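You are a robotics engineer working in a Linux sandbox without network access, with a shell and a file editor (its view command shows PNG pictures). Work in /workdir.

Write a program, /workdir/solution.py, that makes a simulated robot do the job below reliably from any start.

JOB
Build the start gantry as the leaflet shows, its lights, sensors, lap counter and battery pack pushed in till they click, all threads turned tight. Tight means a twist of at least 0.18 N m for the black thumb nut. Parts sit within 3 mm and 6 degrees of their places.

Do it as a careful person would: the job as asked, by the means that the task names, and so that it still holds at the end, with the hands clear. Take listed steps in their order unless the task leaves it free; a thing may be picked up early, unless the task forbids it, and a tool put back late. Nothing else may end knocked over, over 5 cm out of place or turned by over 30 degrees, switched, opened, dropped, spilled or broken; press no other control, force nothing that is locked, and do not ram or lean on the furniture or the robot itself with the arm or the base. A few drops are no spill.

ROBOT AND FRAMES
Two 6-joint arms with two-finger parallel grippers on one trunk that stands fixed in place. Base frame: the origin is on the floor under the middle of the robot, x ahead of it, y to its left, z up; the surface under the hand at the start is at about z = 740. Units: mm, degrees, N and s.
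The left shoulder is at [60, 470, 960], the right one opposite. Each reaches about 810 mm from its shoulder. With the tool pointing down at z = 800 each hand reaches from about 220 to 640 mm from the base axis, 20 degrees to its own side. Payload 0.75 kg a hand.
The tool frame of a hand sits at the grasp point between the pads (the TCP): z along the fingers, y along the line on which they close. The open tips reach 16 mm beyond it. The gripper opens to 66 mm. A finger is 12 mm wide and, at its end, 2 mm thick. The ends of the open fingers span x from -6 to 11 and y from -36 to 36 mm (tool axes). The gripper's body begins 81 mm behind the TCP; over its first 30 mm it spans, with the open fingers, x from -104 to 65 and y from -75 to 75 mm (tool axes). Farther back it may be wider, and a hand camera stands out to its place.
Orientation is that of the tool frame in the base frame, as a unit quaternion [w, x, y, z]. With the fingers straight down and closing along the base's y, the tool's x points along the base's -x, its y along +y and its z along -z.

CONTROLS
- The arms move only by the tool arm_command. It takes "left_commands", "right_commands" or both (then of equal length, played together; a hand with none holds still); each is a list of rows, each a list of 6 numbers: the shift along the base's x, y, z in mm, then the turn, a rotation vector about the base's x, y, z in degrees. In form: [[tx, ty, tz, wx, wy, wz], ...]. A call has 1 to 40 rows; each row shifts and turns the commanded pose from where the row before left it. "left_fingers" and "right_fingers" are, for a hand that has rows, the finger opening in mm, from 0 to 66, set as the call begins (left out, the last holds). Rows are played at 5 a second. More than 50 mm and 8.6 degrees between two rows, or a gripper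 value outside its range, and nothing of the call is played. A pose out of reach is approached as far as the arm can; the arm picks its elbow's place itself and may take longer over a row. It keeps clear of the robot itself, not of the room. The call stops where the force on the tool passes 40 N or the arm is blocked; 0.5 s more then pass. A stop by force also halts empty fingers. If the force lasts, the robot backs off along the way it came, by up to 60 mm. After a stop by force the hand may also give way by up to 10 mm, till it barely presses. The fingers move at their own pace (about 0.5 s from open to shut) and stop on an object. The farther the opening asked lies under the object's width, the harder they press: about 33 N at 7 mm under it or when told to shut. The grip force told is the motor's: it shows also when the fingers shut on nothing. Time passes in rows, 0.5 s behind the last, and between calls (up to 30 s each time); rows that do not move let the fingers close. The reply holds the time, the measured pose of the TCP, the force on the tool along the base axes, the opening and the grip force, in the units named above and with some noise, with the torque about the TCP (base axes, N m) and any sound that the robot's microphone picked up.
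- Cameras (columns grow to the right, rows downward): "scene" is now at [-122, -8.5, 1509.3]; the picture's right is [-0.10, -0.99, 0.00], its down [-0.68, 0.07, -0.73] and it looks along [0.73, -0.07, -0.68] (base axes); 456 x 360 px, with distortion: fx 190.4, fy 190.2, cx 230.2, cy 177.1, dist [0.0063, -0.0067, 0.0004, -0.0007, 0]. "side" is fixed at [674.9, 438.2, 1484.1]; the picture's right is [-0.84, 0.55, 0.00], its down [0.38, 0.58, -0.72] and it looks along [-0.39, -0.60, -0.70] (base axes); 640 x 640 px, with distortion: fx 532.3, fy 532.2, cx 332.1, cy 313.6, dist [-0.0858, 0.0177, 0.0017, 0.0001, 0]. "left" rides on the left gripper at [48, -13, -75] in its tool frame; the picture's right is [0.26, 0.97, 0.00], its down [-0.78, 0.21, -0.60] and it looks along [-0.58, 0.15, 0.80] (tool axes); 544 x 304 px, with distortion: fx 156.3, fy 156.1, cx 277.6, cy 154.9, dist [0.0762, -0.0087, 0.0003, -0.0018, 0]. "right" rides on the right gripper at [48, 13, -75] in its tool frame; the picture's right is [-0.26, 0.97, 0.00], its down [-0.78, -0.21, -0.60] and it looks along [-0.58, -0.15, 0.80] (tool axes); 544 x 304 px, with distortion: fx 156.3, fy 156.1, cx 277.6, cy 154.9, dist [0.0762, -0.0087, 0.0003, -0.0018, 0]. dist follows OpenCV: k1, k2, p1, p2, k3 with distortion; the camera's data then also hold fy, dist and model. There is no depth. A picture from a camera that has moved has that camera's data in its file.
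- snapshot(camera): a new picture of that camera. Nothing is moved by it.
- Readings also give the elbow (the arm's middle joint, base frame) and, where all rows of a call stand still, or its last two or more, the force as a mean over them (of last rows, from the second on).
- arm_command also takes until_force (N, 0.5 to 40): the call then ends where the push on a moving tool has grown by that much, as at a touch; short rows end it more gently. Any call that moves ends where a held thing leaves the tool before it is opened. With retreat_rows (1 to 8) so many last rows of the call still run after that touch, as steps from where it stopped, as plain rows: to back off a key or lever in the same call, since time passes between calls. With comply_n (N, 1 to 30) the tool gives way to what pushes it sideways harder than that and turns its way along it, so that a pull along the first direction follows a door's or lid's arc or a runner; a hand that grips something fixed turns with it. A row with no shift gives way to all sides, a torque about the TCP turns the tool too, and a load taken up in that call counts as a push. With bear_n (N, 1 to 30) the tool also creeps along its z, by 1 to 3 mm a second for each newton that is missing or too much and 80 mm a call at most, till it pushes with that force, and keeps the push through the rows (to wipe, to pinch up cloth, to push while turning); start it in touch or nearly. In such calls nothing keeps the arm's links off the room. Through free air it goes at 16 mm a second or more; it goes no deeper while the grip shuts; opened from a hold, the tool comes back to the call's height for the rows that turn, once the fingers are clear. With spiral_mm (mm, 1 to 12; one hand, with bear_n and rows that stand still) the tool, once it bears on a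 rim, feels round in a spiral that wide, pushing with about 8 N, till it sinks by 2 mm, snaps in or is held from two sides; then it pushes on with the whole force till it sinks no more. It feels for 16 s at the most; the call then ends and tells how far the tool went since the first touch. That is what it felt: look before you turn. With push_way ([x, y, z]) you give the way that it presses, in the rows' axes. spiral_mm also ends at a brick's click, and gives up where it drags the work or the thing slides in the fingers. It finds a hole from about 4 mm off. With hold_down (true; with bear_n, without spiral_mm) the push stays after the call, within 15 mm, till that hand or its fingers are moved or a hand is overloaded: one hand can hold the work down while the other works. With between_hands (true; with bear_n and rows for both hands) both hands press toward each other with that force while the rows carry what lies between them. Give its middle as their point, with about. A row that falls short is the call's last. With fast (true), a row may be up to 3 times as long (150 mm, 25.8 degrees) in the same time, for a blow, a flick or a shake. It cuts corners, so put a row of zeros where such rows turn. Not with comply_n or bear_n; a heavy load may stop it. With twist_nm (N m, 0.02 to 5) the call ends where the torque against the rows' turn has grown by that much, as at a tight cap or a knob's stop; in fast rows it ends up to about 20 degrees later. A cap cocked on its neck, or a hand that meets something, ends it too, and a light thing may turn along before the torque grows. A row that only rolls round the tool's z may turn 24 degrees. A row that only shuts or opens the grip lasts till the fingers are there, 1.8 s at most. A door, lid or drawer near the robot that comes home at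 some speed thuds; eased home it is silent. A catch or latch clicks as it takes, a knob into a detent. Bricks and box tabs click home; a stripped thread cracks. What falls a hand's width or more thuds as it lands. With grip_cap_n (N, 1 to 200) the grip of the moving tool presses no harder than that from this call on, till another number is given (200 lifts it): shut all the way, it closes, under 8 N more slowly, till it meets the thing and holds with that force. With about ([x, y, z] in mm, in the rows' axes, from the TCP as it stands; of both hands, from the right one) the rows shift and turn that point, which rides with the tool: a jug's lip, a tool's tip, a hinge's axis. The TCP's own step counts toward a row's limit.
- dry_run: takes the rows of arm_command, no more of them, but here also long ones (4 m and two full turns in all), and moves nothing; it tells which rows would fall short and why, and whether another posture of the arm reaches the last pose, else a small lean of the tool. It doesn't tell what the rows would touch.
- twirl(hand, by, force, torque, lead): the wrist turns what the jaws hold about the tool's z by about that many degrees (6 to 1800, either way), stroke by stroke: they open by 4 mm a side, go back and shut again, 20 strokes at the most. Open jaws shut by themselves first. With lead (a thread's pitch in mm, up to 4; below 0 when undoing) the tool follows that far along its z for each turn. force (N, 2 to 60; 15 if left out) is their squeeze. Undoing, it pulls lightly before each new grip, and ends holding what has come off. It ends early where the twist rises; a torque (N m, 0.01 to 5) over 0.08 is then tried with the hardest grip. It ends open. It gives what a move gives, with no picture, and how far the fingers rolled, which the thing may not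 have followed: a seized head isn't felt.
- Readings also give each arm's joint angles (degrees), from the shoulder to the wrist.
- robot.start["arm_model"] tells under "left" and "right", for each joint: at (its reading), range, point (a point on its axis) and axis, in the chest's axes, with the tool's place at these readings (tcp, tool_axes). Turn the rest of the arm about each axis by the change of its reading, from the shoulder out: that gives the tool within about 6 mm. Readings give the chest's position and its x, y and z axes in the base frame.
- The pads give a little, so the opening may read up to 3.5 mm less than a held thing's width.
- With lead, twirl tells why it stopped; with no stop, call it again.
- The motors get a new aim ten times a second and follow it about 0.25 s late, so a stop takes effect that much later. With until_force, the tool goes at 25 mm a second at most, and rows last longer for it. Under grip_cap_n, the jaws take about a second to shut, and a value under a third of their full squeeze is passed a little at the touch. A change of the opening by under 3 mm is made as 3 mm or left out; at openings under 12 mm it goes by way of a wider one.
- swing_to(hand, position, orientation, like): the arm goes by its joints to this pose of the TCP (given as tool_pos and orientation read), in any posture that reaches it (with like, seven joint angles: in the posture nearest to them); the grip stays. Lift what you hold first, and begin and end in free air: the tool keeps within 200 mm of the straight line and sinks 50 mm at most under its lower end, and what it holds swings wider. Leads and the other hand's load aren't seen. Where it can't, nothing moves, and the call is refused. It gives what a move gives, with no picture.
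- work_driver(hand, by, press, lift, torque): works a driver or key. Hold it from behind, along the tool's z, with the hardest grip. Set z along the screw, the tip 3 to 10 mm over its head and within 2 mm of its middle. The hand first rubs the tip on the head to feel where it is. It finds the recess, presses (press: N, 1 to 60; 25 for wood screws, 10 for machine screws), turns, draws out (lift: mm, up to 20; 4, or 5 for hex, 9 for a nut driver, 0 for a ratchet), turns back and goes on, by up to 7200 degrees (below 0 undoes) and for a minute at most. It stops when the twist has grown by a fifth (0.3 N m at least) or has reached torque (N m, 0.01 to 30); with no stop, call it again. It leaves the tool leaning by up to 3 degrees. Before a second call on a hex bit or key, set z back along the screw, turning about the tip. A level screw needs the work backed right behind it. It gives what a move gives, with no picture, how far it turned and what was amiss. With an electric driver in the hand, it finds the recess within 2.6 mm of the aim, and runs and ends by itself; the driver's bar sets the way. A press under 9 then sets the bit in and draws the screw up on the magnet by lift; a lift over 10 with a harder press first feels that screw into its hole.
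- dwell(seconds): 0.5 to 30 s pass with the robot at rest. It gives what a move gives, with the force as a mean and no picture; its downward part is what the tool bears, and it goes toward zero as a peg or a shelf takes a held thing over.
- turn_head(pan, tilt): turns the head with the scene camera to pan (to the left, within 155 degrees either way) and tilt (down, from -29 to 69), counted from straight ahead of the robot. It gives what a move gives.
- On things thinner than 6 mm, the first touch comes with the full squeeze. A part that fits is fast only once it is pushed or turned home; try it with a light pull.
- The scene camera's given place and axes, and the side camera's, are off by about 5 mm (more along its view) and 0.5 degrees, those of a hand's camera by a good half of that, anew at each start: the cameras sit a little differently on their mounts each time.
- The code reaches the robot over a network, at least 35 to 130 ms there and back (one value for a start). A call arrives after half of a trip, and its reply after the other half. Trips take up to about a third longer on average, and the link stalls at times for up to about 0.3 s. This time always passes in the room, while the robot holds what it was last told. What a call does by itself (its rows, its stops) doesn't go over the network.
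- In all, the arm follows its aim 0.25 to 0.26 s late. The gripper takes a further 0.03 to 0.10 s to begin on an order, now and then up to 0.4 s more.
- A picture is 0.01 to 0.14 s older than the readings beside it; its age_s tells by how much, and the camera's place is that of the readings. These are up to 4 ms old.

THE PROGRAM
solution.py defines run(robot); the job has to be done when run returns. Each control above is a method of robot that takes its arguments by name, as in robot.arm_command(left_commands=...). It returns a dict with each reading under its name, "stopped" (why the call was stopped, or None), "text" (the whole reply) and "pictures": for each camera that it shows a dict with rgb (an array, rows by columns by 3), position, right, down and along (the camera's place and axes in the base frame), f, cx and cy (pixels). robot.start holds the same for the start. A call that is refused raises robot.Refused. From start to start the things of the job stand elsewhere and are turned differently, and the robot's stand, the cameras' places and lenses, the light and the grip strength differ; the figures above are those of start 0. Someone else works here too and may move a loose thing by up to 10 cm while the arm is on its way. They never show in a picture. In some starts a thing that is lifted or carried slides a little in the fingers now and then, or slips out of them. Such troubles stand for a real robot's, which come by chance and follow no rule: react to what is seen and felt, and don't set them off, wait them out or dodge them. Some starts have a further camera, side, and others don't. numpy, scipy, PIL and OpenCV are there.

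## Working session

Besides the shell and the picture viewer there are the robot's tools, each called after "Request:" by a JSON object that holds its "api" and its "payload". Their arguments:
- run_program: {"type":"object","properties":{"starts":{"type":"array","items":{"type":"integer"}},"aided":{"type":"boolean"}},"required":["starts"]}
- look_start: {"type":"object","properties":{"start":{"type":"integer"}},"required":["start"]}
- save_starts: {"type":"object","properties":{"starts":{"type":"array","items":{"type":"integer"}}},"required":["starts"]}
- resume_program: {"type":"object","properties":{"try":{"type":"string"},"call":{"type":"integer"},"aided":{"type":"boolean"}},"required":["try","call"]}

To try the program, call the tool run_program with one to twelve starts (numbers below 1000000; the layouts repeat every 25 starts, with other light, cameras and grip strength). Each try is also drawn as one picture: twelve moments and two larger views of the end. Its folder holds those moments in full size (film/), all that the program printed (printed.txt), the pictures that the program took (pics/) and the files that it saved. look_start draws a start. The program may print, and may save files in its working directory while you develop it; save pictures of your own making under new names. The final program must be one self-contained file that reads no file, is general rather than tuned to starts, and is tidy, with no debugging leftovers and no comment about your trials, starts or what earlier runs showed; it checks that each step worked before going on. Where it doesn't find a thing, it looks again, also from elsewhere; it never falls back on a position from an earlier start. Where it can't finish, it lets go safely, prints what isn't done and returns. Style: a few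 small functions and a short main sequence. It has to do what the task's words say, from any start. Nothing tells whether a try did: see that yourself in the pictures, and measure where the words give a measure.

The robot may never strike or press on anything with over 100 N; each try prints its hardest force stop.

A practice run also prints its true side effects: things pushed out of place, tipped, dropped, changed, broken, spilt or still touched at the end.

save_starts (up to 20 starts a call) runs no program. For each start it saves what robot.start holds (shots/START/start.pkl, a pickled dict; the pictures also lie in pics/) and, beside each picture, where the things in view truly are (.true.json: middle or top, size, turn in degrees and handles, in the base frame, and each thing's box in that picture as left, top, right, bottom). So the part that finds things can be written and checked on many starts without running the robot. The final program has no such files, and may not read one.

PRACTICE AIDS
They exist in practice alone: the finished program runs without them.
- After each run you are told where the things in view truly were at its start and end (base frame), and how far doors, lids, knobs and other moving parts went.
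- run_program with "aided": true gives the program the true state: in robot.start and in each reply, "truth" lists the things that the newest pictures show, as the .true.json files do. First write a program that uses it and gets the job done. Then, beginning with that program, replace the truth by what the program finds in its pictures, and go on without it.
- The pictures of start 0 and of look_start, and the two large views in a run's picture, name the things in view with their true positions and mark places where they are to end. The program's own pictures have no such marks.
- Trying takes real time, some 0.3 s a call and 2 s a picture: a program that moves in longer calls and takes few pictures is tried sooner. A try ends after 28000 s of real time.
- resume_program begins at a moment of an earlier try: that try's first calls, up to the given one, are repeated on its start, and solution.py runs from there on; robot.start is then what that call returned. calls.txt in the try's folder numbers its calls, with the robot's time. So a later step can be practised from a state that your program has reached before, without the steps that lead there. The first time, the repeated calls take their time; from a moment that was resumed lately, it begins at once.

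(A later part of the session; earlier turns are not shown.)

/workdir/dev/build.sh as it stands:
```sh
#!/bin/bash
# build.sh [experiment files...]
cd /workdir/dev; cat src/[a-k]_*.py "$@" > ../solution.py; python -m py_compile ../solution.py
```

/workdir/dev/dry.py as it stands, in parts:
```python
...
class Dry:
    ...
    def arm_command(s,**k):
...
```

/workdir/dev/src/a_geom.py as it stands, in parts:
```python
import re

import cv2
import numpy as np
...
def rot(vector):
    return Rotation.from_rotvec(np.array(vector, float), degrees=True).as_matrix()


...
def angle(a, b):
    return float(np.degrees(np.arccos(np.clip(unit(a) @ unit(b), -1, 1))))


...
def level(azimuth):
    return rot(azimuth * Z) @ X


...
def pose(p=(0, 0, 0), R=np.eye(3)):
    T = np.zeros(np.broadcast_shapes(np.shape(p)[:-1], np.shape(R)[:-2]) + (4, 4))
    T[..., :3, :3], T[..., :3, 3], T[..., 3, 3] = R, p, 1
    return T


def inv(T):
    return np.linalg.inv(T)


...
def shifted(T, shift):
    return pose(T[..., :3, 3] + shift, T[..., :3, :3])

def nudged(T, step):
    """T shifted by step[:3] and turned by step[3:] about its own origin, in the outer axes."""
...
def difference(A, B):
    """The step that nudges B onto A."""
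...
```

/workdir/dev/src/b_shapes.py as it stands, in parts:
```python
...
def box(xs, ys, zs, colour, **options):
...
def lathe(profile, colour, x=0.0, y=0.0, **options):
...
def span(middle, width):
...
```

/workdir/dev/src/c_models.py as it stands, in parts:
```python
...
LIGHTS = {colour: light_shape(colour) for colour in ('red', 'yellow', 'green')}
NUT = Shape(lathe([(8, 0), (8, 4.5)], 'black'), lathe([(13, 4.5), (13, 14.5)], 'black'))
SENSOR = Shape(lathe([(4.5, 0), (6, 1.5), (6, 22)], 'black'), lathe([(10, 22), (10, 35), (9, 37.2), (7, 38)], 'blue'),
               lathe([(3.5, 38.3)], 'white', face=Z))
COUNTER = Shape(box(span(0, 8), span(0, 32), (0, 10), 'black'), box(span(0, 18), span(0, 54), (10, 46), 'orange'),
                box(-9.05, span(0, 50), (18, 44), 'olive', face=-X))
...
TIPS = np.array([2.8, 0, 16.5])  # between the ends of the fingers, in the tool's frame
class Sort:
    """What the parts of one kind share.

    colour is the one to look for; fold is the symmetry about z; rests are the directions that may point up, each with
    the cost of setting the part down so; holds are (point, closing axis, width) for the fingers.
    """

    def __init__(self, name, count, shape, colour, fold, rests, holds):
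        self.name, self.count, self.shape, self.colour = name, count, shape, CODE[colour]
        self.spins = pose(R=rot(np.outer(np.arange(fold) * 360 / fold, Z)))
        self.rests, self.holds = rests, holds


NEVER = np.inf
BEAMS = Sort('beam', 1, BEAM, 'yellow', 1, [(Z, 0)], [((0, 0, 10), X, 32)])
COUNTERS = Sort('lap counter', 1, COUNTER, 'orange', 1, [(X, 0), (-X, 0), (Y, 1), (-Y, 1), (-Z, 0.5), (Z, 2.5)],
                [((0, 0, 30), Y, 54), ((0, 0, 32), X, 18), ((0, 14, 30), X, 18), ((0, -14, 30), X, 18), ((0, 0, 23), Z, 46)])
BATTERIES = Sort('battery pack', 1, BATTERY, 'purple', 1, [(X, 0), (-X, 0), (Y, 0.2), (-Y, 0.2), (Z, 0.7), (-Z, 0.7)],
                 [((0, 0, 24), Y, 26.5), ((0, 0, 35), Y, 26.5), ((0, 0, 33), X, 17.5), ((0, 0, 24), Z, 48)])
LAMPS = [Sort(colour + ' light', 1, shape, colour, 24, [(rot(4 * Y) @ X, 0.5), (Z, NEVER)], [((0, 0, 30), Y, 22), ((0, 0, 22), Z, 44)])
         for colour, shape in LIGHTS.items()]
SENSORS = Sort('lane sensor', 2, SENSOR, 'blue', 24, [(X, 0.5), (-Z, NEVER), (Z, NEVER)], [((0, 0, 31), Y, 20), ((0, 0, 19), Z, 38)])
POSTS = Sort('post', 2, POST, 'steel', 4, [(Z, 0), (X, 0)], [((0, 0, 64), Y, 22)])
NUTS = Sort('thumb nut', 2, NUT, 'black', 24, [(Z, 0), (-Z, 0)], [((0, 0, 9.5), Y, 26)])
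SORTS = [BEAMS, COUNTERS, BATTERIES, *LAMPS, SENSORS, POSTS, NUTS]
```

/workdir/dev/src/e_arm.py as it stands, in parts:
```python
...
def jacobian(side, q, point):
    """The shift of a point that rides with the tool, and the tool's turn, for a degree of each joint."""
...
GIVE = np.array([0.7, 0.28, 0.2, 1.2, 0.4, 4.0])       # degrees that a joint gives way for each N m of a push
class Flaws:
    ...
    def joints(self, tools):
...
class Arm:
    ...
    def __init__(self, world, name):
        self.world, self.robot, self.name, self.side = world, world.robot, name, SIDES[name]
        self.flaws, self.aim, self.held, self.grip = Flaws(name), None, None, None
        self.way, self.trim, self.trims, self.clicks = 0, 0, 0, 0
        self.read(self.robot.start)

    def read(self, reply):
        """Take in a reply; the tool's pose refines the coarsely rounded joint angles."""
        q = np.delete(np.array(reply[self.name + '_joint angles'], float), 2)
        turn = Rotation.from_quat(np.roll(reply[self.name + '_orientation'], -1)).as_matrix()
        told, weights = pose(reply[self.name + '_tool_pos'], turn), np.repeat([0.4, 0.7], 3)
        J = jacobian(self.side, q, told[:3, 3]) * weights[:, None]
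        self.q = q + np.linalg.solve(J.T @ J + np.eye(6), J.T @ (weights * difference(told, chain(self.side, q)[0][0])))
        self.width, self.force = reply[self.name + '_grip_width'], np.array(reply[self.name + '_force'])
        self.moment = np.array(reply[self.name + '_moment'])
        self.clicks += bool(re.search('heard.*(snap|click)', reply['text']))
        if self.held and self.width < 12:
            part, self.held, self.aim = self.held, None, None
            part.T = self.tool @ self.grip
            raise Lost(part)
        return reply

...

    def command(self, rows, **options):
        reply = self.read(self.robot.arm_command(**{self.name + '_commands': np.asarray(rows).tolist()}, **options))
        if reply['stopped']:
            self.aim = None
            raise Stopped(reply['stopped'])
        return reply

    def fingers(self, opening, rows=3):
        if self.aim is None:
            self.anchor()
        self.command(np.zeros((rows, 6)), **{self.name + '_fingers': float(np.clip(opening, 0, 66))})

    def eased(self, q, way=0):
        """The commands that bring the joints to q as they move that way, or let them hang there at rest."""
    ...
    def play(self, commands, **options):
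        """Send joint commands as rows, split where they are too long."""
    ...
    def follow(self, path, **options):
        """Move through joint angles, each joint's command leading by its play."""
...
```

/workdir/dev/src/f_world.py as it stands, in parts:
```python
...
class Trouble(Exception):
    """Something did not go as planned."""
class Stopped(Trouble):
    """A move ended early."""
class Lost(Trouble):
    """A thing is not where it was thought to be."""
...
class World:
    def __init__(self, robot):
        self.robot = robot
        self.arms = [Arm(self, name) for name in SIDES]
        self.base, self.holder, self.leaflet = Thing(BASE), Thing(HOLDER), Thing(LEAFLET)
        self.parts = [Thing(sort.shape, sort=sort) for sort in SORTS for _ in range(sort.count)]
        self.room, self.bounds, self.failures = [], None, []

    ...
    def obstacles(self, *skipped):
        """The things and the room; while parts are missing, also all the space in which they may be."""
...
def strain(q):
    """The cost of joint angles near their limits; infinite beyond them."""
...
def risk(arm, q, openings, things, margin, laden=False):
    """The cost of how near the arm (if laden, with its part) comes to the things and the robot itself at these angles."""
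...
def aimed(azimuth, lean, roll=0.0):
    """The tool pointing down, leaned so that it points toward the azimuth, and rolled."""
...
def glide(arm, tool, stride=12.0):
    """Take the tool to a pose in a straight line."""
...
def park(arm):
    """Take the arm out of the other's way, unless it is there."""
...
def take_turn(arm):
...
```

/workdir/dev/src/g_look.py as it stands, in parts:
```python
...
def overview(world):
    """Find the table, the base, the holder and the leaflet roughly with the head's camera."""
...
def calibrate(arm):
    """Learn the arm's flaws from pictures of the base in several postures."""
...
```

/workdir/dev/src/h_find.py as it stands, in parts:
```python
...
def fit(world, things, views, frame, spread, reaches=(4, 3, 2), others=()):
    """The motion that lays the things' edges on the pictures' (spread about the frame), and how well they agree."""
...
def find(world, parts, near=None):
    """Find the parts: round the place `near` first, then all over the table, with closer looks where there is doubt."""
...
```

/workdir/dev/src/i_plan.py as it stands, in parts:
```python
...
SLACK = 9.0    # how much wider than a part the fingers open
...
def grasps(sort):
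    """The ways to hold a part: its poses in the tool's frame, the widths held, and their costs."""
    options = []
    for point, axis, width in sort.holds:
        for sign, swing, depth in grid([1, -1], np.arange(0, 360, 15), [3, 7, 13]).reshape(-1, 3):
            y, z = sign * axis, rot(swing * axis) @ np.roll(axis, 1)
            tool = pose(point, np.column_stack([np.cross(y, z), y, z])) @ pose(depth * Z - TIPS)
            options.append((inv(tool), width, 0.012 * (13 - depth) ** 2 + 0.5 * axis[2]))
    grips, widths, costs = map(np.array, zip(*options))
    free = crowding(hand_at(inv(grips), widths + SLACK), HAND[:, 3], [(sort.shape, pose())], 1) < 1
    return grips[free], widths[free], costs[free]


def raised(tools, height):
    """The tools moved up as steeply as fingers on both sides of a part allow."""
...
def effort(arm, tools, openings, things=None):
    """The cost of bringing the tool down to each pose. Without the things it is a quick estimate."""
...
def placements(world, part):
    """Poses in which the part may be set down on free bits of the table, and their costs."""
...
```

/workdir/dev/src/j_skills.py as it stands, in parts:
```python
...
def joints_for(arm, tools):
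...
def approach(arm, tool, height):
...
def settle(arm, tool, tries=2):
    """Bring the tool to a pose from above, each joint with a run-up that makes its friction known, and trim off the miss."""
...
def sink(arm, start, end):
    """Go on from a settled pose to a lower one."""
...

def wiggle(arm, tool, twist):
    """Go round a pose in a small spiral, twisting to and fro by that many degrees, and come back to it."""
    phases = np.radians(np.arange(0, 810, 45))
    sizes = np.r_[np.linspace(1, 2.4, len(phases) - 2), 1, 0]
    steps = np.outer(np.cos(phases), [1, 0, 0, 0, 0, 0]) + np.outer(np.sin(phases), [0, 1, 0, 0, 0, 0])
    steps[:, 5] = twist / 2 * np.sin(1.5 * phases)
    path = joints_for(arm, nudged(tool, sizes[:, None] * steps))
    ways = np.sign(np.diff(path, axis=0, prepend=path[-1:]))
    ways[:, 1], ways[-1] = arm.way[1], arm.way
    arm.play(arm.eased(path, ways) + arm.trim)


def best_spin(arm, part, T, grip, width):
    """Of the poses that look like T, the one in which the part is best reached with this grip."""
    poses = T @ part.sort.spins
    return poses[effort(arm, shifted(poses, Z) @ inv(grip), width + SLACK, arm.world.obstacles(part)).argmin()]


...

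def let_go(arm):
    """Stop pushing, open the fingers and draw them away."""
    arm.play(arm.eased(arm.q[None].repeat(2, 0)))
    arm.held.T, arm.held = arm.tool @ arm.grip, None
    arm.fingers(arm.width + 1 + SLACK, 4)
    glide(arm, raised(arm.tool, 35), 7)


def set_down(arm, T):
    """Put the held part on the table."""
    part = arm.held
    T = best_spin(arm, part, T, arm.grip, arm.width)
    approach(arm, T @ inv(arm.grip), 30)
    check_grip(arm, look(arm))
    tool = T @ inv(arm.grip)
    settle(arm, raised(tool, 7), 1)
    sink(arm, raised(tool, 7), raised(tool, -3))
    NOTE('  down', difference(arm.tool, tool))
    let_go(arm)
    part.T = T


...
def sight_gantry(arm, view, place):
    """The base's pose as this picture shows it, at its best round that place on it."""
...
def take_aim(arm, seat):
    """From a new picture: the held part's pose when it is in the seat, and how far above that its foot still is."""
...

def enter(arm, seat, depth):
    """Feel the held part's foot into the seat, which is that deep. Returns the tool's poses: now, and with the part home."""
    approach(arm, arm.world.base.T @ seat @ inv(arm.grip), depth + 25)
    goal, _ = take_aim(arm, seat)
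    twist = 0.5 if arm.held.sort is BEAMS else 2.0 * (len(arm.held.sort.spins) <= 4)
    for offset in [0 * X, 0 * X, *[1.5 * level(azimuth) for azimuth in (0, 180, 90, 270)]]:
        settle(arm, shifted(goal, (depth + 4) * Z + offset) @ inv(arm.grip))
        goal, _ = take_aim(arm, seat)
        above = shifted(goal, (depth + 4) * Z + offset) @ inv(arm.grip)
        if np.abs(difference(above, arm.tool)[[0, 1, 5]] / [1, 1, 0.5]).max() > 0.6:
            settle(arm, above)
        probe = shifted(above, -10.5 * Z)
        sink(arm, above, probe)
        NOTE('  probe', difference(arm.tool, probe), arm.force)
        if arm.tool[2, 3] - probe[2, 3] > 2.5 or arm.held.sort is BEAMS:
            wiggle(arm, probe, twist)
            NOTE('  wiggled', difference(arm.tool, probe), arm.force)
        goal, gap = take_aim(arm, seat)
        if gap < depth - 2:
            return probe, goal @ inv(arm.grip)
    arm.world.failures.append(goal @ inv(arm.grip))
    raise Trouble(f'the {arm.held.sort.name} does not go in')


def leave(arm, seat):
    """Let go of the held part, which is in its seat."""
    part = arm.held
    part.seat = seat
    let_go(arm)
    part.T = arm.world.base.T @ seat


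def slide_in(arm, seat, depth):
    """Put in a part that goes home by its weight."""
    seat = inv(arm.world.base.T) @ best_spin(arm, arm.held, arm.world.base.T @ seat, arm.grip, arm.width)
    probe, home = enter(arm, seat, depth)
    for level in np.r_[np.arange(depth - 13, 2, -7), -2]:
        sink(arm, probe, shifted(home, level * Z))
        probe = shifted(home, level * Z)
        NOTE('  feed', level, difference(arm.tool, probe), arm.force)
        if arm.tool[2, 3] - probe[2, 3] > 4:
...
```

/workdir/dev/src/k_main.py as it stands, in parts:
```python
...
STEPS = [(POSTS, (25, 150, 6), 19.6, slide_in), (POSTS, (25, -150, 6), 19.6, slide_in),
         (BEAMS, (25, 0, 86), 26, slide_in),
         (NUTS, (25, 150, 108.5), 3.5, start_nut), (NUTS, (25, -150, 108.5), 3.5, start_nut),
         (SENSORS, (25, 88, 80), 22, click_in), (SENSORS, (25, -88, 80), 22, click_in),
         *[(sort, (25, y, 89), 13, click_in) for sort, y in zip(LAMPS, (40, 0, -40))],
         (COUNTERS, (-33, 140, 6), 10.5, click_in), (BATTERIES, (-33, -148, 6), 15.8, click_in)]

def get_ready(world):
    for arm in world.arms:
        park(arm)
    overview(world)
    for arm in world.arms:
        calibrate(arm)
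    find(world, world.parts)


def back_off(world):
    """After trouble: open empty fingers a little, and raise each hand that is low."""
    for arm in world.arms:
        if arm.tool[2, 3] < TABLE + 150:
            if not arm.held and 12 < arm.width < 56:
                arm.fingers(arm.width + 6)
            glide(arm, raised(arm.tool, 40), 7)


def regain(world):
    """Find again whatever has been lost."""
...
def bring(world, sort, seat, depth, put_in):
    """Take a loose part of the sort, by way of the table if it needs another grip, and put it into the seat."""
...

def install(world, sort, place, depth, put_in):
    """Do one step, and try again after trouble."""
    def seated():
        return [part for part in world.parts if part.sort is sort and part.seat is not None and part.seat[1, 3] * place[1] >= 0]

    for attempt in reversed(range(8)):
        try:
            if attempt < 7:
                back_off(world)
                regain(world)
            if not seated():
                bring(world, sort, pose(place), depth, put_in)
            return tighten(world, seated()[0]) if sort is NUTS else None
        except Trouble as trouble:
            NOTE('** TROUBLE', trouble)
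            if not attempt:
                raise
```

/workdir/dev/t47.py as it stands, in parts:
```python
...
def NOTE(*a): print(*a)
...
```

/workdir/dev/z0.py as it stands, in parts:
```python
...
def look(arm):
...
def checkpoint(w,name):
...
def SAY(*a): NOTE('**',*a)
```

```bash
cd /workdir/dev; cp -r src src_old2; python - <<'E'
import re
def sub(f,a,b,n=1):
    s=open('src/'+f).read();assert s.count(a)>=1,(f,a);open('src/'+f,'w').write(s.replace(a,b) if n==0 else s.replace(a,b,n))
sub('c_models.py',"lathe([(13, 4.5), (13, 14.5)], 'black'))","lathe([(12.85, 4.5), (12.85, 14.5)], 'black'))")
sub('c_models.py',"box(span(0, 8), span(0, 32), (0, 10), 'black')","box(span(0, 8), span(0, 31), (0, 10), 'black')")
sub('c_models.py',"holds are (point, closing axis, width) for the fingers.","holds are (point, closing axis, width, cost) for the fingers.")
sub('c_models.py',"[((0, 0, 10), X, 32)]","[((0, 0, 10), X, 32, 0)]")
sub('c_models.py',"[((0, 0, 30), Y, 54), ((0, 0, 32), X, 18), ((0, 14, 30), X, 18), ((0, -14, 30), X, 18), ((0, 0, 23), Z, 46)]","[((0, 0, 30), Y, 54, 0), ((0, 0, 23), Z, 46, 0.5), *[((0, y, 31), X, 18, 1) for y in (-14, 0, 14)]]")
sub('c_models.py',"[((0, 0, 24), Y, 26.5), ((0, 0, 35), Y, 26.5), ((0, 0, 33), X, 17.5), ((0, 0, 24), Z, 48)]","[((0, 0, 24), Y, 26.5, 0), ((0, 0, 35), Y, 26.5, 0), ((0, 0, 33), X, 17.5, 0), ((0, 0, 24), Z, 48, 0.5)]")
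sub('c_models.py',"[(rot(4 * Y) @ X, 0.5), (Z, NEVER)], [((0, 0, 30), Y, 22), ((0, 0, 22), Z, 44)])\n         for colour","[(rot(4 * Y) @ X, 0.5), (Z, NEVER)],\n              [((0, 0, 30), Y, 22, 0), ((0, 0, 22), Z, 44, 0.5)]) for colour")
sub('c_models.py',"(Z, NEVER)], [((0, 0, 31), Y, 20), ((0, 0, 19), Z, 38)]","(Z, NEVER)],\n               [((0, 0, 31), Y, 20, 0), ((0, 0, 19), Z, 38, 0.5)]")
sub('c_models.py',"[((0, 0, 64), Y, 22)]","[((0, 0, 64), Y, 22, 0)]")
sub('c_models.py',"[((0, 0, 9.5), Y, 26)]","[((0, 0, 9.5), Y, 26, 0)]")
sub('i_plan.py',"for point, axis, width in sort.holds:","for point, axis, width, cost in sort.holds:")
sub('i_plan.py',"0.012 * (13 - depth) ** 2 + 0.5 * axis[2]","cost + 0.012 * (13 - depth) ** 2")
s=open('src/j_skills.py').read()
a=s.index('def wiggle(');b=s.index('def best_spin(')
s=s[:a]+'''def wiggle(arm, tool):
    """Take the held part round a pose in a small spiral, twisting it to and fro, and come back to the pose."""
    phases = np.radians(np.arange(0, 810, 45))
    sizes = np.r_[np.linspace(1, 2.4, len(phases) - 2), 1, 0]
    steps = np.outer(np.cos(phases), [1, 0, 0, 0, 0, 0]) + np.outer(np.sin(phases), [0, 1, 0, 0, 0, 0])
    steps[:, 5] = min(25 / arm.held.shape.radius, 0.9) * (len(arm.held.sort.spins) <= 4) * np.sin(1.5 * phases)
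    path = joints_for(arm, nudged(tool, sizes[:, None] * steps))
    ways = np.sign(np.diff(path, axis=0, prepend=path[-1:]))
    ways[:, 1], ways[-1] = arm.way[1], arm.way
    arm.play(arm.eased(path, ways) + arm.trim)
    NOTE('  wiggled', difference(arm.tool, tool), arm.force)


def relax(arm):
    arm.play(arm.eased(arm.q[None].repeat(2, 0)))


'''+s[b:]
s=s.replace('''    arm.play(arm.eased(arm.q[None].repeat(2, 0)))
    arm.held.T, arm.held = ''','''    relax(arm)
    arm.held.T, arm.held = ''')
a=s.index('def enter(')
s=s[:a]+'''def enter(arm, seat, depth):
    """Feel the held part's foot into the seat, which is that deep. Returns the tool's poses: now, and with the part home."""
    approach(arm, arm.world.base.T @ seat @ inv(arm.grip), depth + 25)
    goal, _ = take_aim(arm, seat)
    for offset in [0 * X, 0 * X, *[1.5 * level(azimuth) for azimuth in (0, 180, 90, 270)]]:
        settle(arm, shifted(goal, (depth + 4) * Z + offset) @ inv(arm.grip))
        goal, _ = take_aim(arm, seat)
        above = shifted(goal, (depth + 4) * Z + offset) @ inv(arm.grip)
        if np.abs(difference(above, arm.tool)[[0, 1, 5]] / [1, 1, 0.5]).max() > 0.6:
            settle(arm, above)
        probe = shifted(above, -10.5 * Z)
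        sink(arm, above, probe)
        NOTE('  probe', difference(arm.tool, probe), arm.force)
        if arm.tool[2, 3] - probe[2, 3] > 2.5 or arm.held.sort is BEAMS:
            wiggle(arm, probe)
        goal, gap = take_aim(arm, seat)
        if gap < depth - 2:
            return probe, goal @ inv(arm.grip)
    arm.world.failures.append(goal @ inv(arm.grip))
    raise Trouble(f'the {arm.held.sort.name} does not go in')


def feed(arm, tool, home):
    """Lower the held part from that pose of the tool till it is home, and work it loose where it sticks."""
    start = tool[2, 3] - home[2, 3]
    for height in np.linspace(start, -2, int(max(start, 0) / 6) + 2)[1:]:
        sink(arm, tool, shifted(home, height * Z))
        tool = shifted(home, height * Z)
        NOTE('  feed', height, difference(arm.tool, tool), arm.force)
        if arm.tool[2, 3] - tool[2, 3] > 3.7:
            wiggle(arm, tool)


def push(arm, home):
    """Push the held part straight down, harder and harder, till it clicks or the force is high."""
    q = joints_for(arm, home)
    give = -GIVE * np.degrees(jacobian(arm.side, q[0], (home @ arm.grip)[:3, 3])[2]) / 1000
    for force in range(6, 40, 5):
        if arm.clicked or np.linalg.norm(arm.force) > 34:
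            break
        with suppress(Stopped):
            arm.play(arm.eased(q, arm.way) + arm.trim + np.outer([force - 2, force, force], give))
        NOTE('  push', force, difference(arm.tool, home), arm.force)
        if arm.aim is None:
            break


def leave(arm, seat):
    """Let go of the held part, which is in its seat."""
    part = arm.held
    part.seat, part.T = seat, arm.world.base.T @ seat
    let_go(arm)


def drive_in(arm, seat, depth, clicking):
    """Put the held part into the seat till it clicks or, if it has no catch, is seen to be home."""
    seat = inv(arm.world.base.T) @ best_spin(arm, arm.held, arm.world.base.T @ seat, arm.grip, arm.width)
    arm.clicked = False
    tool, home = enter(arm, seat, depth)
    for attempt in range(4):
        feed(arm, tool, home)
        if clicking and (arm.tool[2, 3] - home[2, 3] < depth - 5.5 or attempt > 1):
            push(arm, home)
        if clicking and arm.clicked:
            return leave(arm, seat)
        relax(arm)
        goal, gap = take_aim(arm, seat)
        if not clicking and gap < 3:
            return leave(arm, seat)
        NOTE('** not home', gap)
        home = goal @ inv(arm.grip)
        tool = shifted(home, (gap + 1) * Z)
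        sink(arm, arm.tool, tool)
    arm.world.failures.append(home)
    raise Trouble(f'the {arm.held.sort.name} does not go home')


def click_in(arm, seat, depth):
    drive_in(arm, seat, depth, True)


def slide_in(arm, seat, depth):
    """Put in a part that goes home by its weight, and see that it stays there."""
    part = arm.held
    drive_in(arm, seat, depth, False)
    view = look(arm)
    sight_gantry(arm, view, seat[:3, 3])
    motion, agreement = fit(arm.world, [part], [view], part.T, [1.5, 1.5, 3, 1.5, 1.5, 1.5])
    NOTE('  left', agreement, difference(motion @ part.T, part.T))
    if agreement < 0.3:
        part.seat = None
        raise Lost(part)
    if (motion @ part.T - part.T)[2, 3] > 3:
        part.seat, part.T = None, motion @ part.T
        raise Trouble(f'the {part.sort.name} is not home')


# ---------------------------------------------------------------- the nuts

TIGHT = 0.28  # N m on the wrist, its own friction included
ROUND_NUT = 37.0  # the opening at which the fingers turn freely round a nut


def stroke(arm, T, grip):
    """The turns of the nut, step by step, along the longest clockwise stroke that the hand can make with this grip."""
    turns = pose(R=rot(np.outer(np.arange(0, -720, -7.5), Z)))
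    q = arm.flaws.joints(T @ turns @ inv(grip))
    things = arm.world.obstacles(*[part for part in arm.world.parts if part.seat is not None])
    free = strain(q) + risk(arm, np.nan_to_num(q), ROUND_NUT, things, 12) < 1.3
    free[1:] &= np.abs(np.diff(q, axis=0)).max(1) < 20
    lengths = np.zeros(len(free) + 1, int)
    for i in reversed(range(len(free))):
        lengths[i] = free[i] * (lengths[i + 1] + 1)
    return turns[lengths.argmax():][:np.clip(lengths.max(), 1, 38)]


def start_nut(arm, seat, depth):
    """Set the held nut on its stud and turn it on, bearing down lightly, as far as the hand can."""
    turns = stroke(arm, arm.world.base.T @ seat, arm.grip)
    _, home = enter(arm, seat @ turns[0], depth)
    NOTE('  first stroke', len(turns))
    spin(arm, shifted(home, -4.5 * Z) @ arm.grip @ inv(turns[0]) @ turns @ inv(arm.grip))
    leave(arm, shifted(seat, -3 * Z))


def twist(arm):
    """The clockwise torque that the hand exerts."""
    return -arm.moment @ arm.tool[:3, 2]


def spin(arm, tools):
    """Turn the gripped nut along these poses of the tool. Returns whether it has met resistance."""
    try:
        arm.follow(joints_for(arm, tools), twist_nm=0.11)
    except Stopped:
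        NOTE('  stopped', twist(arm), arm.width, arm.force)
        return True
    NOTE('  turned', twist(arm), arm.width, arm.force, difference(arm.tool, tools[-1]))
    return twist(arm) > 0.15 or arm.width < 22


def prove(arm, tools):
    """Turn the gripped nut on in small steps. Returns whether it is tight."""
    path = joints_for(arm, tools[:7])
    for q in (path[1:, None] * [[0.5], [1]] + path[:-1, None] * [[0.5], [0]]).reshape(-1, 6):
        arm.follow(q[None])
        NOTE('  step', twist(arm), arm.width, arm.force)
        if twist(arm) > TIGHT:
            relax(arm)
            return True
    return False


def tighten(world, nut):
    """Turn a nut down its stud, stroke by stroke, till it has proved tight in two fresh grips."""
    grips = [inv(pose(9.5 * Z, aimed(0, lean)) @ pose(8 * Z - TIPS)) for lean in (0, 10, -10, 20, -20, 30, -30)]
    arm, grip, turns = max(((arm, grip, stroke(arm, nut.T, grip)) for arm in world.arms for grip in grips),
                           key=lambda way: len(way[2]) * way[1][2, 2] ** 10)
    NOTE('tighten', arm.name, angle(grip[2, :3], -Z), len(turns))
    take_turn(arm)
    arm.fingers(ROUND_NUT, 1)
    approach(arm, nut.T @ turns[0] @ inv(grip), 25)
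    firm = 0
    for _ in range(500 // len(turns) + 6):
        tools = sight_gantry(arm, look(arm), nut.seat[:3, 3]) @ nut.seat @ turns @ inv(grip)
        settle(arm, tools[0], 1)
        arm.fingers(0, 4)
        if abs(arm.width - 25) > 3:
            raise Trouble('the thumb nut is not on its stud')
        firm = (firm + 1) * (prove if firm else spin)(arm, tools)
        arm.fingers(ROUND_NUT)
        if firm == 3:
            return glide(arm, raised(arm.tool, 35), 7)
        back = joints_for(arm, raised(tools, 11))[::-1]
        arm.follow(back[np.abs(back - arm.q).sum(1).argmin():])
    raise Trouble('the thumb nut does not get tight')
'''
open('src/j_skills.py','w').write(s)
sub('a_geom.py',"import re\n","import re\nfrom contextlib import suppress\n")
sub('e_arm.py',"self.way, self.trim, self.trims, self.clicks = 0, 0, 0, 0","self.way, self.trim, self.trims, self.clicked = 0, 0, 0, False")
sub('e_arm.py',"self.clicks += bool(","self.clicked |= bool(")
E
grep -n "part.T = \|held.T" src/j_skills.py
```

```text
70:    part.T = best_spin(arm, part, part.T, grip, width)
114:        part.T = T
118:    part.T = max(results, key=lambda result: result[0])[1]
125:    arm.held.T, arm.held = arm.tool @ arm.grip, None
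141:    part.T = T
173:    misses = (apply(arm.held.T, feet) - apply(goal, feet))[feet[:, 2] < 0.5]
174:    NOTE('  aim', misses.mean(0), misses[:, 2].max(), difference(arm.held.T, goal)[3:], arm.force)
228:    part.seat, part.T = seat, arm.world.base.T @ seat
271:        part.seat, part.T = None, motion @ part.T
```

```bash
cd /workdir/dev; cat > ed.py <<'E'
def sub(f,a,b,n=1):
    s=open('/workdir/dev/src/'+f).read();assert s.count(a)>=1,(f,a);open('/workdir/dev/src/'+f,'w').write(s.replace(a,b) if n==0 else s.replace(a,b,n))
def between(f,a,b,new):
    s=open('/workdir/dev/src/'+f).read();i=s.index(a);j=s.index(b,i+1) if b else len(s);open('/workdir/dev/src/'+f,'w').write(s[:i]+new+s[j:])
E
python - <<'E'
from ed import *
between('j_skills.py','def let_go(','def set_down(','''def let_go(arm, T):
    """Leave the held part at this pose: stop pushing, open the fingers and draw them away."""
    arm.held.T, arm.held = T, None
    relax(arm)
    arm.fingers(arm.width + 1 + SLACK, 4)
    glide(arm, raised(arm.tool, 35), 7)


''')
sub('j_skills.py',"    let_go(arm)\n    part.T = T\n","    let_go(arm, T)\n")
sub('j_skills.py',"    part = arm.held\n    T = best_spin(arm, part, T, arm.grip, arm.width)","    T = best_spin(arm, arm.held, T, arm.grip, arm.width)")
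between('j_skills.py','def leave(','def drive_in(','''def leave(arm, seat):
    arm.held.seat = seat
    let_go(arm, arm.world.base.T @ seat)


def inspect(arm, part):
    """The pose at which a new picture shows a part that has been put into its seat."""
    view = look(arm)
    sight_gantry(arm, view, part.seat[:3, 3])
    motion, agreement = fit(arm.world, [part], [view], part.T, [1.5, 1.5, 3, 1.5, 1.5, 1.5])
    NOTE('  left', agreement, difference(motion @ part.T, part.T))
    if agreement < 0.25:
        part.seat = None
        raise Lost(part)
    return motion @ part.T


''')
between('j_skills.py','def slide_in(','# ------','''def slide_in(arm, seat, depth):
    """Put in a part that goes home by its weight, and see that it stays there."""
    part = arm.held
    drive_in(arm, seat, depth, False)
    T = inspect(arm, part)
    if T[2, 3] > part.T[2, 3] + 3:
        part.seat, part.T = None, T
        raise Trouble(f'the {part.sort.name} is not home')


''')
sub('j_skills.py',"    firm = 0\n","    inspect(arm, nut)\n    firm = 0\n")
sub('j_skills.py',"            raise Trouble('the thumb nut is not on its stud')","            arm.fingers(ROUND_NUT)\n            raise Trouble('the fingers miss the thumb nut')")
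between('e_arm.py','    def command(','    def fingers(','''    def command(self, rows, **options):
        try:
            reply = self.robot.arm_command(**{self.name + '_commands': np.asarray(rows).tolist()}, **options)
        except self.robot.Refused as refusal:
            raise Trouble(str(refusal)) from refusal
        if self.read(reply)['stopped']:
            self.aim = None
            raise Stopped(reply['stopped'])

''')
between('k_main.py','def get_ready(','def back_off(','''def get_ready(world):
    """Find the fixtures, learn the arms' flaws and find the parts, as far as that is still to do."""
    if world.bounds is None:
        for arm in world.arms:
            park(arm)
        overview(world)
    for arm in world.arms:
        if not arm.flaws.values.any():
            calibrate(arm)
    if all(part.T is None for part in world.parts):
        find(world, world.parts)


''')
E
cat src/k_main.py | tail -50 >/dev/null; cat dry.py; cat fake.py | head -50
```

```text
"""dry.py RUN... : runs the job on a kinematic stand-in, with vision stubbed"""
exec(open("fake.py").read())
import sys
class Dry:
    class Refused(Exception): pass
    def __init__(s,d):
        s.aim={n:a[1] for n,a in zip(SIDES,d['arms'])};s.q={n:a[4] for n,a in zip(SIDES,d['arms'])};s.wd={n:66 for n in SIDES};s.n=s.t=0;s.turned=0;s.m=0
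        for n in SIDES:
            if s.aim[n] is None: s.aim[n]=chain(SIDES[n],s.q[n])[0][0]
        s.start=s.reply()
    def reply(s,text='',stopped=None):
        o=dict(text=text,stopped=stopped,t=s.t)
        for n,side in SIDES.items():
            q=s.q[n];T=chain(side,q)[0][0]
            o.update({n+'_joint angles':np.insert(q,2,0),n+'_orientation':np.roll(Rotation.from_matrix(T[:3,:3]).as_quat(),1),n+'_tool_pos':T[:3,3],n+'_grip_width':s.wd[n],n+'_force':[0,0,0],n+'_moment':[0,0,s.m]})
        return o
    def dwell(s,seconds): s.t+=3;s.n+=2;return s.reply()
    def go(s,n):
        side=SIDES[n];q=unchain(side,s.aim[n][None]);assert np.isfinite(q).all(),'unreachable'
        for _ in range(1): q=q+DROOP*gravity(side,q)
        band=PLAY+GRIND*np.abs(gravity(side,q))[0];q=np.clip(s.q[n],q[0]-band,q[0]+band)
        if np.abs(q-s.q[n]).max()>30: print('!! jump',s.q[n],q)
        s.q[n]=q
    def swing_to(s,hand,position,orientation):
        s.aim[hand]=pose(position,Rotation.from_quat(np.roll(orientation,-1)).as_matrix());s.go(hand);return s.reply()
    def arm_command(s,**k):
        n='left' if 'left_commands' in k else 'right';rows=np.array(k[n+'_commands']);s.n+=1;s.t+=0.8+0.2*len(rows);by=[f.name for f in traceback.extract_stack()];a=W.arms[n=='right']
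        assert len(rows)<=40 and np.linalg.norm(rows[:,:3],axis=1).max()<=50 and np.linalg.norm(rows[:,3:],axis=1).max()<=8.6
        if n+'_fingers' in k:
            s.wd[n]=k[n+'_fingers'] or (25 if 'tighten' in by else sys._getframe(len(by)-1-by.index('pick')).f_locals['width']-1);s.m=0
        worst=0
        for r in rows:
            s.aim[n]=nudged(s.aim[n],r);s.go(n)
            if 'travel' in by:
                c=risk(a,s.q[n][None],s.wd[n],W.obstacles(),3,a.held)[0]
                if c>worst: worst=c;wq=s.q[n]
            if 'twist' in by:
                s.turned+=abs(r[5])
                if s.turned>2200 and 'twist_nm' in k: s.aim[n]=chain(SIDES[n],s.q[n])[0][0];s.turned=0;s.m=0.3;return s.reply(stopped='twist')
        if worst>1: print('!! touch in travel %.1f'%worst,wq.round(),[(T[:3,3].round(),risk(a,wq[None],s.wd[n],[(sh,T)],3,a.held)[0].round(1)) for sh,T in W.obstacles() if risk(a,wq[None],s.wd[n],[(sh,T)],3,a.held)[0]>0.5][:2])
        return s.reply('heard: snap' if 'click_in' in by and by[-5]=='click_in' else '')
class V:
    camera=pose();fingers=[]
    def explain(s,x): pass
def look(arm): arm.read(arm.robot.dwell(0.5));return V()
def fit(*a,**k): return pose(),0.9
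def match(shape,poses,*a): return np.ones(len(poses)),np.ones(len(poses))
def polish(world,part,T,views): return T,0.9
verbose='-v' in sys.argv
def NOTE(*a):
    if verbose or a[0] in('plan','tighten','  first stroke','pick') or a[0].startswith('**'):
        print(*[('%.1f'%x if isinstance(x,(float,np.floating)) else np.round(x).astype(int).tolist() if isinstance(x,np.ndarray) else x) for x in (a if verbose else a[:5] if a[0]=='pick' else (a[0][0],a[2])+a[5:] if a[0]=='plan' else a)],end='\n' if verbose else '; ')
for run in [r for r in sys.argv[1:] if r!='-v']:
    d=pickle.load(open(f'/workdir/runs/{run}/state_0.pkl' if '_' in run else f'/workdir/runs/019_start{run}/state_found.pkl','rb'));R=Dry(d);W=restore(R,d);W.room=W.room[:3];t0=time.process_time()
    for p in W.parts:
        if p.T is None: p.T=resting(p.shape,align(p.sort.rests[0][0],Z),np.array([350,330,0]))
    for step in STEPS:
        try: install(W,*step)
        except Trouble as e: print('FAILED',e);break
        print()
    print(run,'t %.0f calls %d cpu %.0f'%(R.t,R.n,time.process_time()-t0))
exec(open("lib.py").read())
exec(open('z0.py').read().replace("open('notes.txt','w',buffering=1)","__import__('sys').stdout"))
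class Fake:
    class Refused(Exception): pass
    def __init__(s,n=1): s.start=pickle.load(open(f'/workdir/shots/{n}/start.pkl','rb'));s.n=s.t=0
    def turn_head(s,**k): pass
    def snapshot(s,camera): s.pic=s.start['pictures'][camera];return s.start
import util
def reload_view(w,e):
    for a,s in zip(w.arms,e['state']['arms']): a.q=s[4]
    a=w.arms[e['cam']=='right'];a.q=e['q'];a.width=e['width']
    class R:
        def dwell(s,**k): pass
        def snapshot(s,camera): return dict(pictures={camera:e['pic']})
    r,rd=a.robot,a.read;a.robot=R();a.read=lambda x:0;v=_look(a);a.robot=r;del a.read;return v
def surveyed(run):
    L=load(run);n=int(run.split('start')[1]);w=restore(Fake(n%25),pickle.load(open(f'/workdir/runs/{run}/state_survey.pkl','rb')));w.room=w.room[:3]
    S=snaps(L);k=[e['tag'] for e in S].index('look_at');return w,[reload_view(w,e) for e in S[k:]],n
def truths(run):
    import re
    txt=open(f'/workdir/runs/{run}/printed.txt').read()
    return util.truth(int(run.split('start')[1]))
```

```bash
cd /workdir/dev; python - <<'E'
from ed import *
sub('k_main.py',"""    if all(part.T is None for part in world.parts):
        find(world, world.parts)
""","""    find(world, [part for part in world.parts if part.T is None])
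""")
between('k_main.py','def install(',None,'''def install(world, sort, place, depth, put_in):
    """Do one step of the leaflet, as far as that is still to do."""
    def seated():
        return [part for part in world.parts if part.sort is sort and part.seat is not None and part.seat[1, 3] * place[1] >= 0]

    if not seated():
        bring(world, sort, pose(place), depth, put_in)
    if sort is NUTS:
        tighten(world, seated()[0])


def clear_away(world):
    """Set down whatever is held, and take the hands clear."""
    for arm in world.arms:
        if arm.held:
            poses, fees = placements(world, arm.held)
            costs = fees + effort(arm, poses @ inv(arm.grip), arm.width + SLACK, world.obstacles(arm.held))
            set_down(arm, poses[costs.argmin()])
    for arm in world.arms:
        park(arm)


def persist(world, action, *arguments):
    """Do something, and try it again after trouble. Returns the last trouble if all attempts fail."""
    failure = None
    for _ in range(8):
        try:
            if failure:
                back_off(world)
                if action is not clear_away:
                    regain(world)
            return action(world, *arguments)
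        except Trouble as trouble:
            NOTE('** TROUBLE', trouble)
            failure = str(trouble)
    return failure


def run(robot):
    world, steps = World(robot), list(STEPS)
    failure = persist(world, get_ready)
    while steps and not failure:
        failure = persist(world, install, *steps[0])
        steps = steps if failure else steps[1:]
    persist(world, clear_away)
    if failure:
        print(f'Stopped because {failure}. Not done:', ', '.join(sort.name for sort, *_ in steps))
    else:
        print('The start gantry is built.')
''')
sub('f_world.py',"self.room, self.bounds, self.failures = [], None, []","self.room, self.bounds, self.failures = [], None, []")
E
cat > z2.py <<'E'
import fcntl,ctypes,gc
_find=find
def find(world,parts,near=None):
    f=None
    while near is None and f is None:
        fs=[open(f'/tmp/sem{i}','w') for i in range(4)]
        for g in fs:
            try: fcntl.flock(g,fcntl.LOCK_EX|fcntl.LOCK_NB);f=g;break
            except OSError: pass
        if f is None: __import__('select').select([],[],[],3)
    try: return _find(world,parts,near)
    finally:
        gc.collect();ctypes.CDLL('libc.so.6').malloc_trim(0)
        if f: f.close()
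def main(robot):
    w=World(robot)
    e=persist(w,get_ready);checkpoint(w,'0')
    if e: return SAY('FAILED',e)
    job(w,0)
def job(w,first):
    for i,step in list(enumerate(STEPS))[first:]:
        e=persist(w,install,*step)
        if e: SAY('FAILED',i,e);break
        checkpoint(w,str(i+1))
    persist(w,clear_away)
E
python - <<'E'
s=open('/workdir/dev/dry.py').read()
s=s.replace("if 'twist' in by:","if 'prove' in by: s.m=0.3\n            if 'spin' in by:")
s=s.replace("'click_in' in by and by[-5]=='click_in'","'push' in by")
s=s.replace("""        try: install(W,*step)
        except Trouble as e: print('FAILED',e);break""","""        e=persist(W,install,*step)
        if e: print('FAILED',e);break""")
open('/workdir/dev/dry.py','w').write(s)
E
cat lib.py; python dry.py 104 2>&1 | cut -c1-260
```

```text
import glob as _g
for _f in sorted(_g.glob('/workdir/dev/src/[a-k]_*.py')): exec(compile(open(_f).read(),_f,'exec'))
import pickle
from util import load,snaps,mont,ortho,q6
import kin
np.set_printoptions(precision=2,suppress=True,linewidth=170)
def draw(view,things,fitted,k=3,boxx=None,spacing=1.5):
    im=cv2.resize(np.clip(view.rgb,0,255).astype(np.uint8),None,fx=k,fy=k,interpolation=cv2.INTER_CUBIC)
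    for w in fitted:
        _,px,_,_=outline(view,things,w,spacing)
        for u,v in (px+0.5)*k-0.5: cv2.circle(im,(int(round(u*8)),int(round(v*8))),6,(255,0,255),-1,cv2.LINE_AA,3)
    if boxx is not None:
        x0,y0,x1,y1=[int(max(0,b)*k) for b in boxx]; im=im[y0:y1,x0:x1]
    return im
def toolpose(r,h): return pose(r[h+'_tool_pos'],kin.q2R(r[h+'_orientation']))
p 0.3 None; pick post left lean 14.7; p 0.2 None; 
p 3.6 [339, 23, 740]; pick post left lean 15.8; p 3.5 [339, 23, 740]; p 0.3 None; pick post right lean 15.0; p 0.1 None; 
p 1.3 None; pick beam right lean 15.1; p 0.1 None; 
p 1.1 None; pick thumb nut left lean 15.1; p 0.2 None;   first stroke 15; tighten left 0.0 38; 
p 5.7 [291, 35, 740]; pick thumb nut left lean 15.0; p 3.5 [291, 35, 740]; p 1.2 None; pick thumb nut right lean 15.0; p 0.1 None;   first stroke 38; tighten right 0.0 38; 
p 3.3 None; pick lane sensor right lean 29.9; p 1.3 None; 
p 3.5 None; pick lane sensor right lean 29.9; p 1.2 None; 
p 9.0 [313, -109, 753]; pick red light right lean 10.9; p 6.9 [313, -109, 753]; p 3.1 None; pick red light right lean 19.0; p 1.9 None; 
p 2.9 None; pick yellow light right lean 33.9; p 1.2 None; 
p 0.3 None; pick green light right lean 7.2; p 0.1 None; 
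p 10.5 [315, -1, 740]; pick lap counter right lean 29.4; p 8.6 [315, -1, 740]; p 0.6 None; pick lap counter left lean 0.0; p 0.3 None; 
p 8.3 [274, -92, 749]; pick battery pack right lean 15.0; p 6.9 [274, -92, 749]; p 3.7 None; pick battery pack right lean 45.0; p 0.6 None; 
104 t 1434 calls 578 cpu 89
```

```bash
cd /workdir/dev; ./build.sh z0.py z2.py; (setsid nohup sh -c 'while true; do echo $(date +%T) $(free -m | awk "/Mem/{print \$3,\$7}") $(ps -eo rss,pcpu,comm | awk "/python/{printf \"%d \", \$1/1024}"); sleep 30; done' > /workdir/dev/mem.log 2>&1 &)
```

```text
(no output)
```

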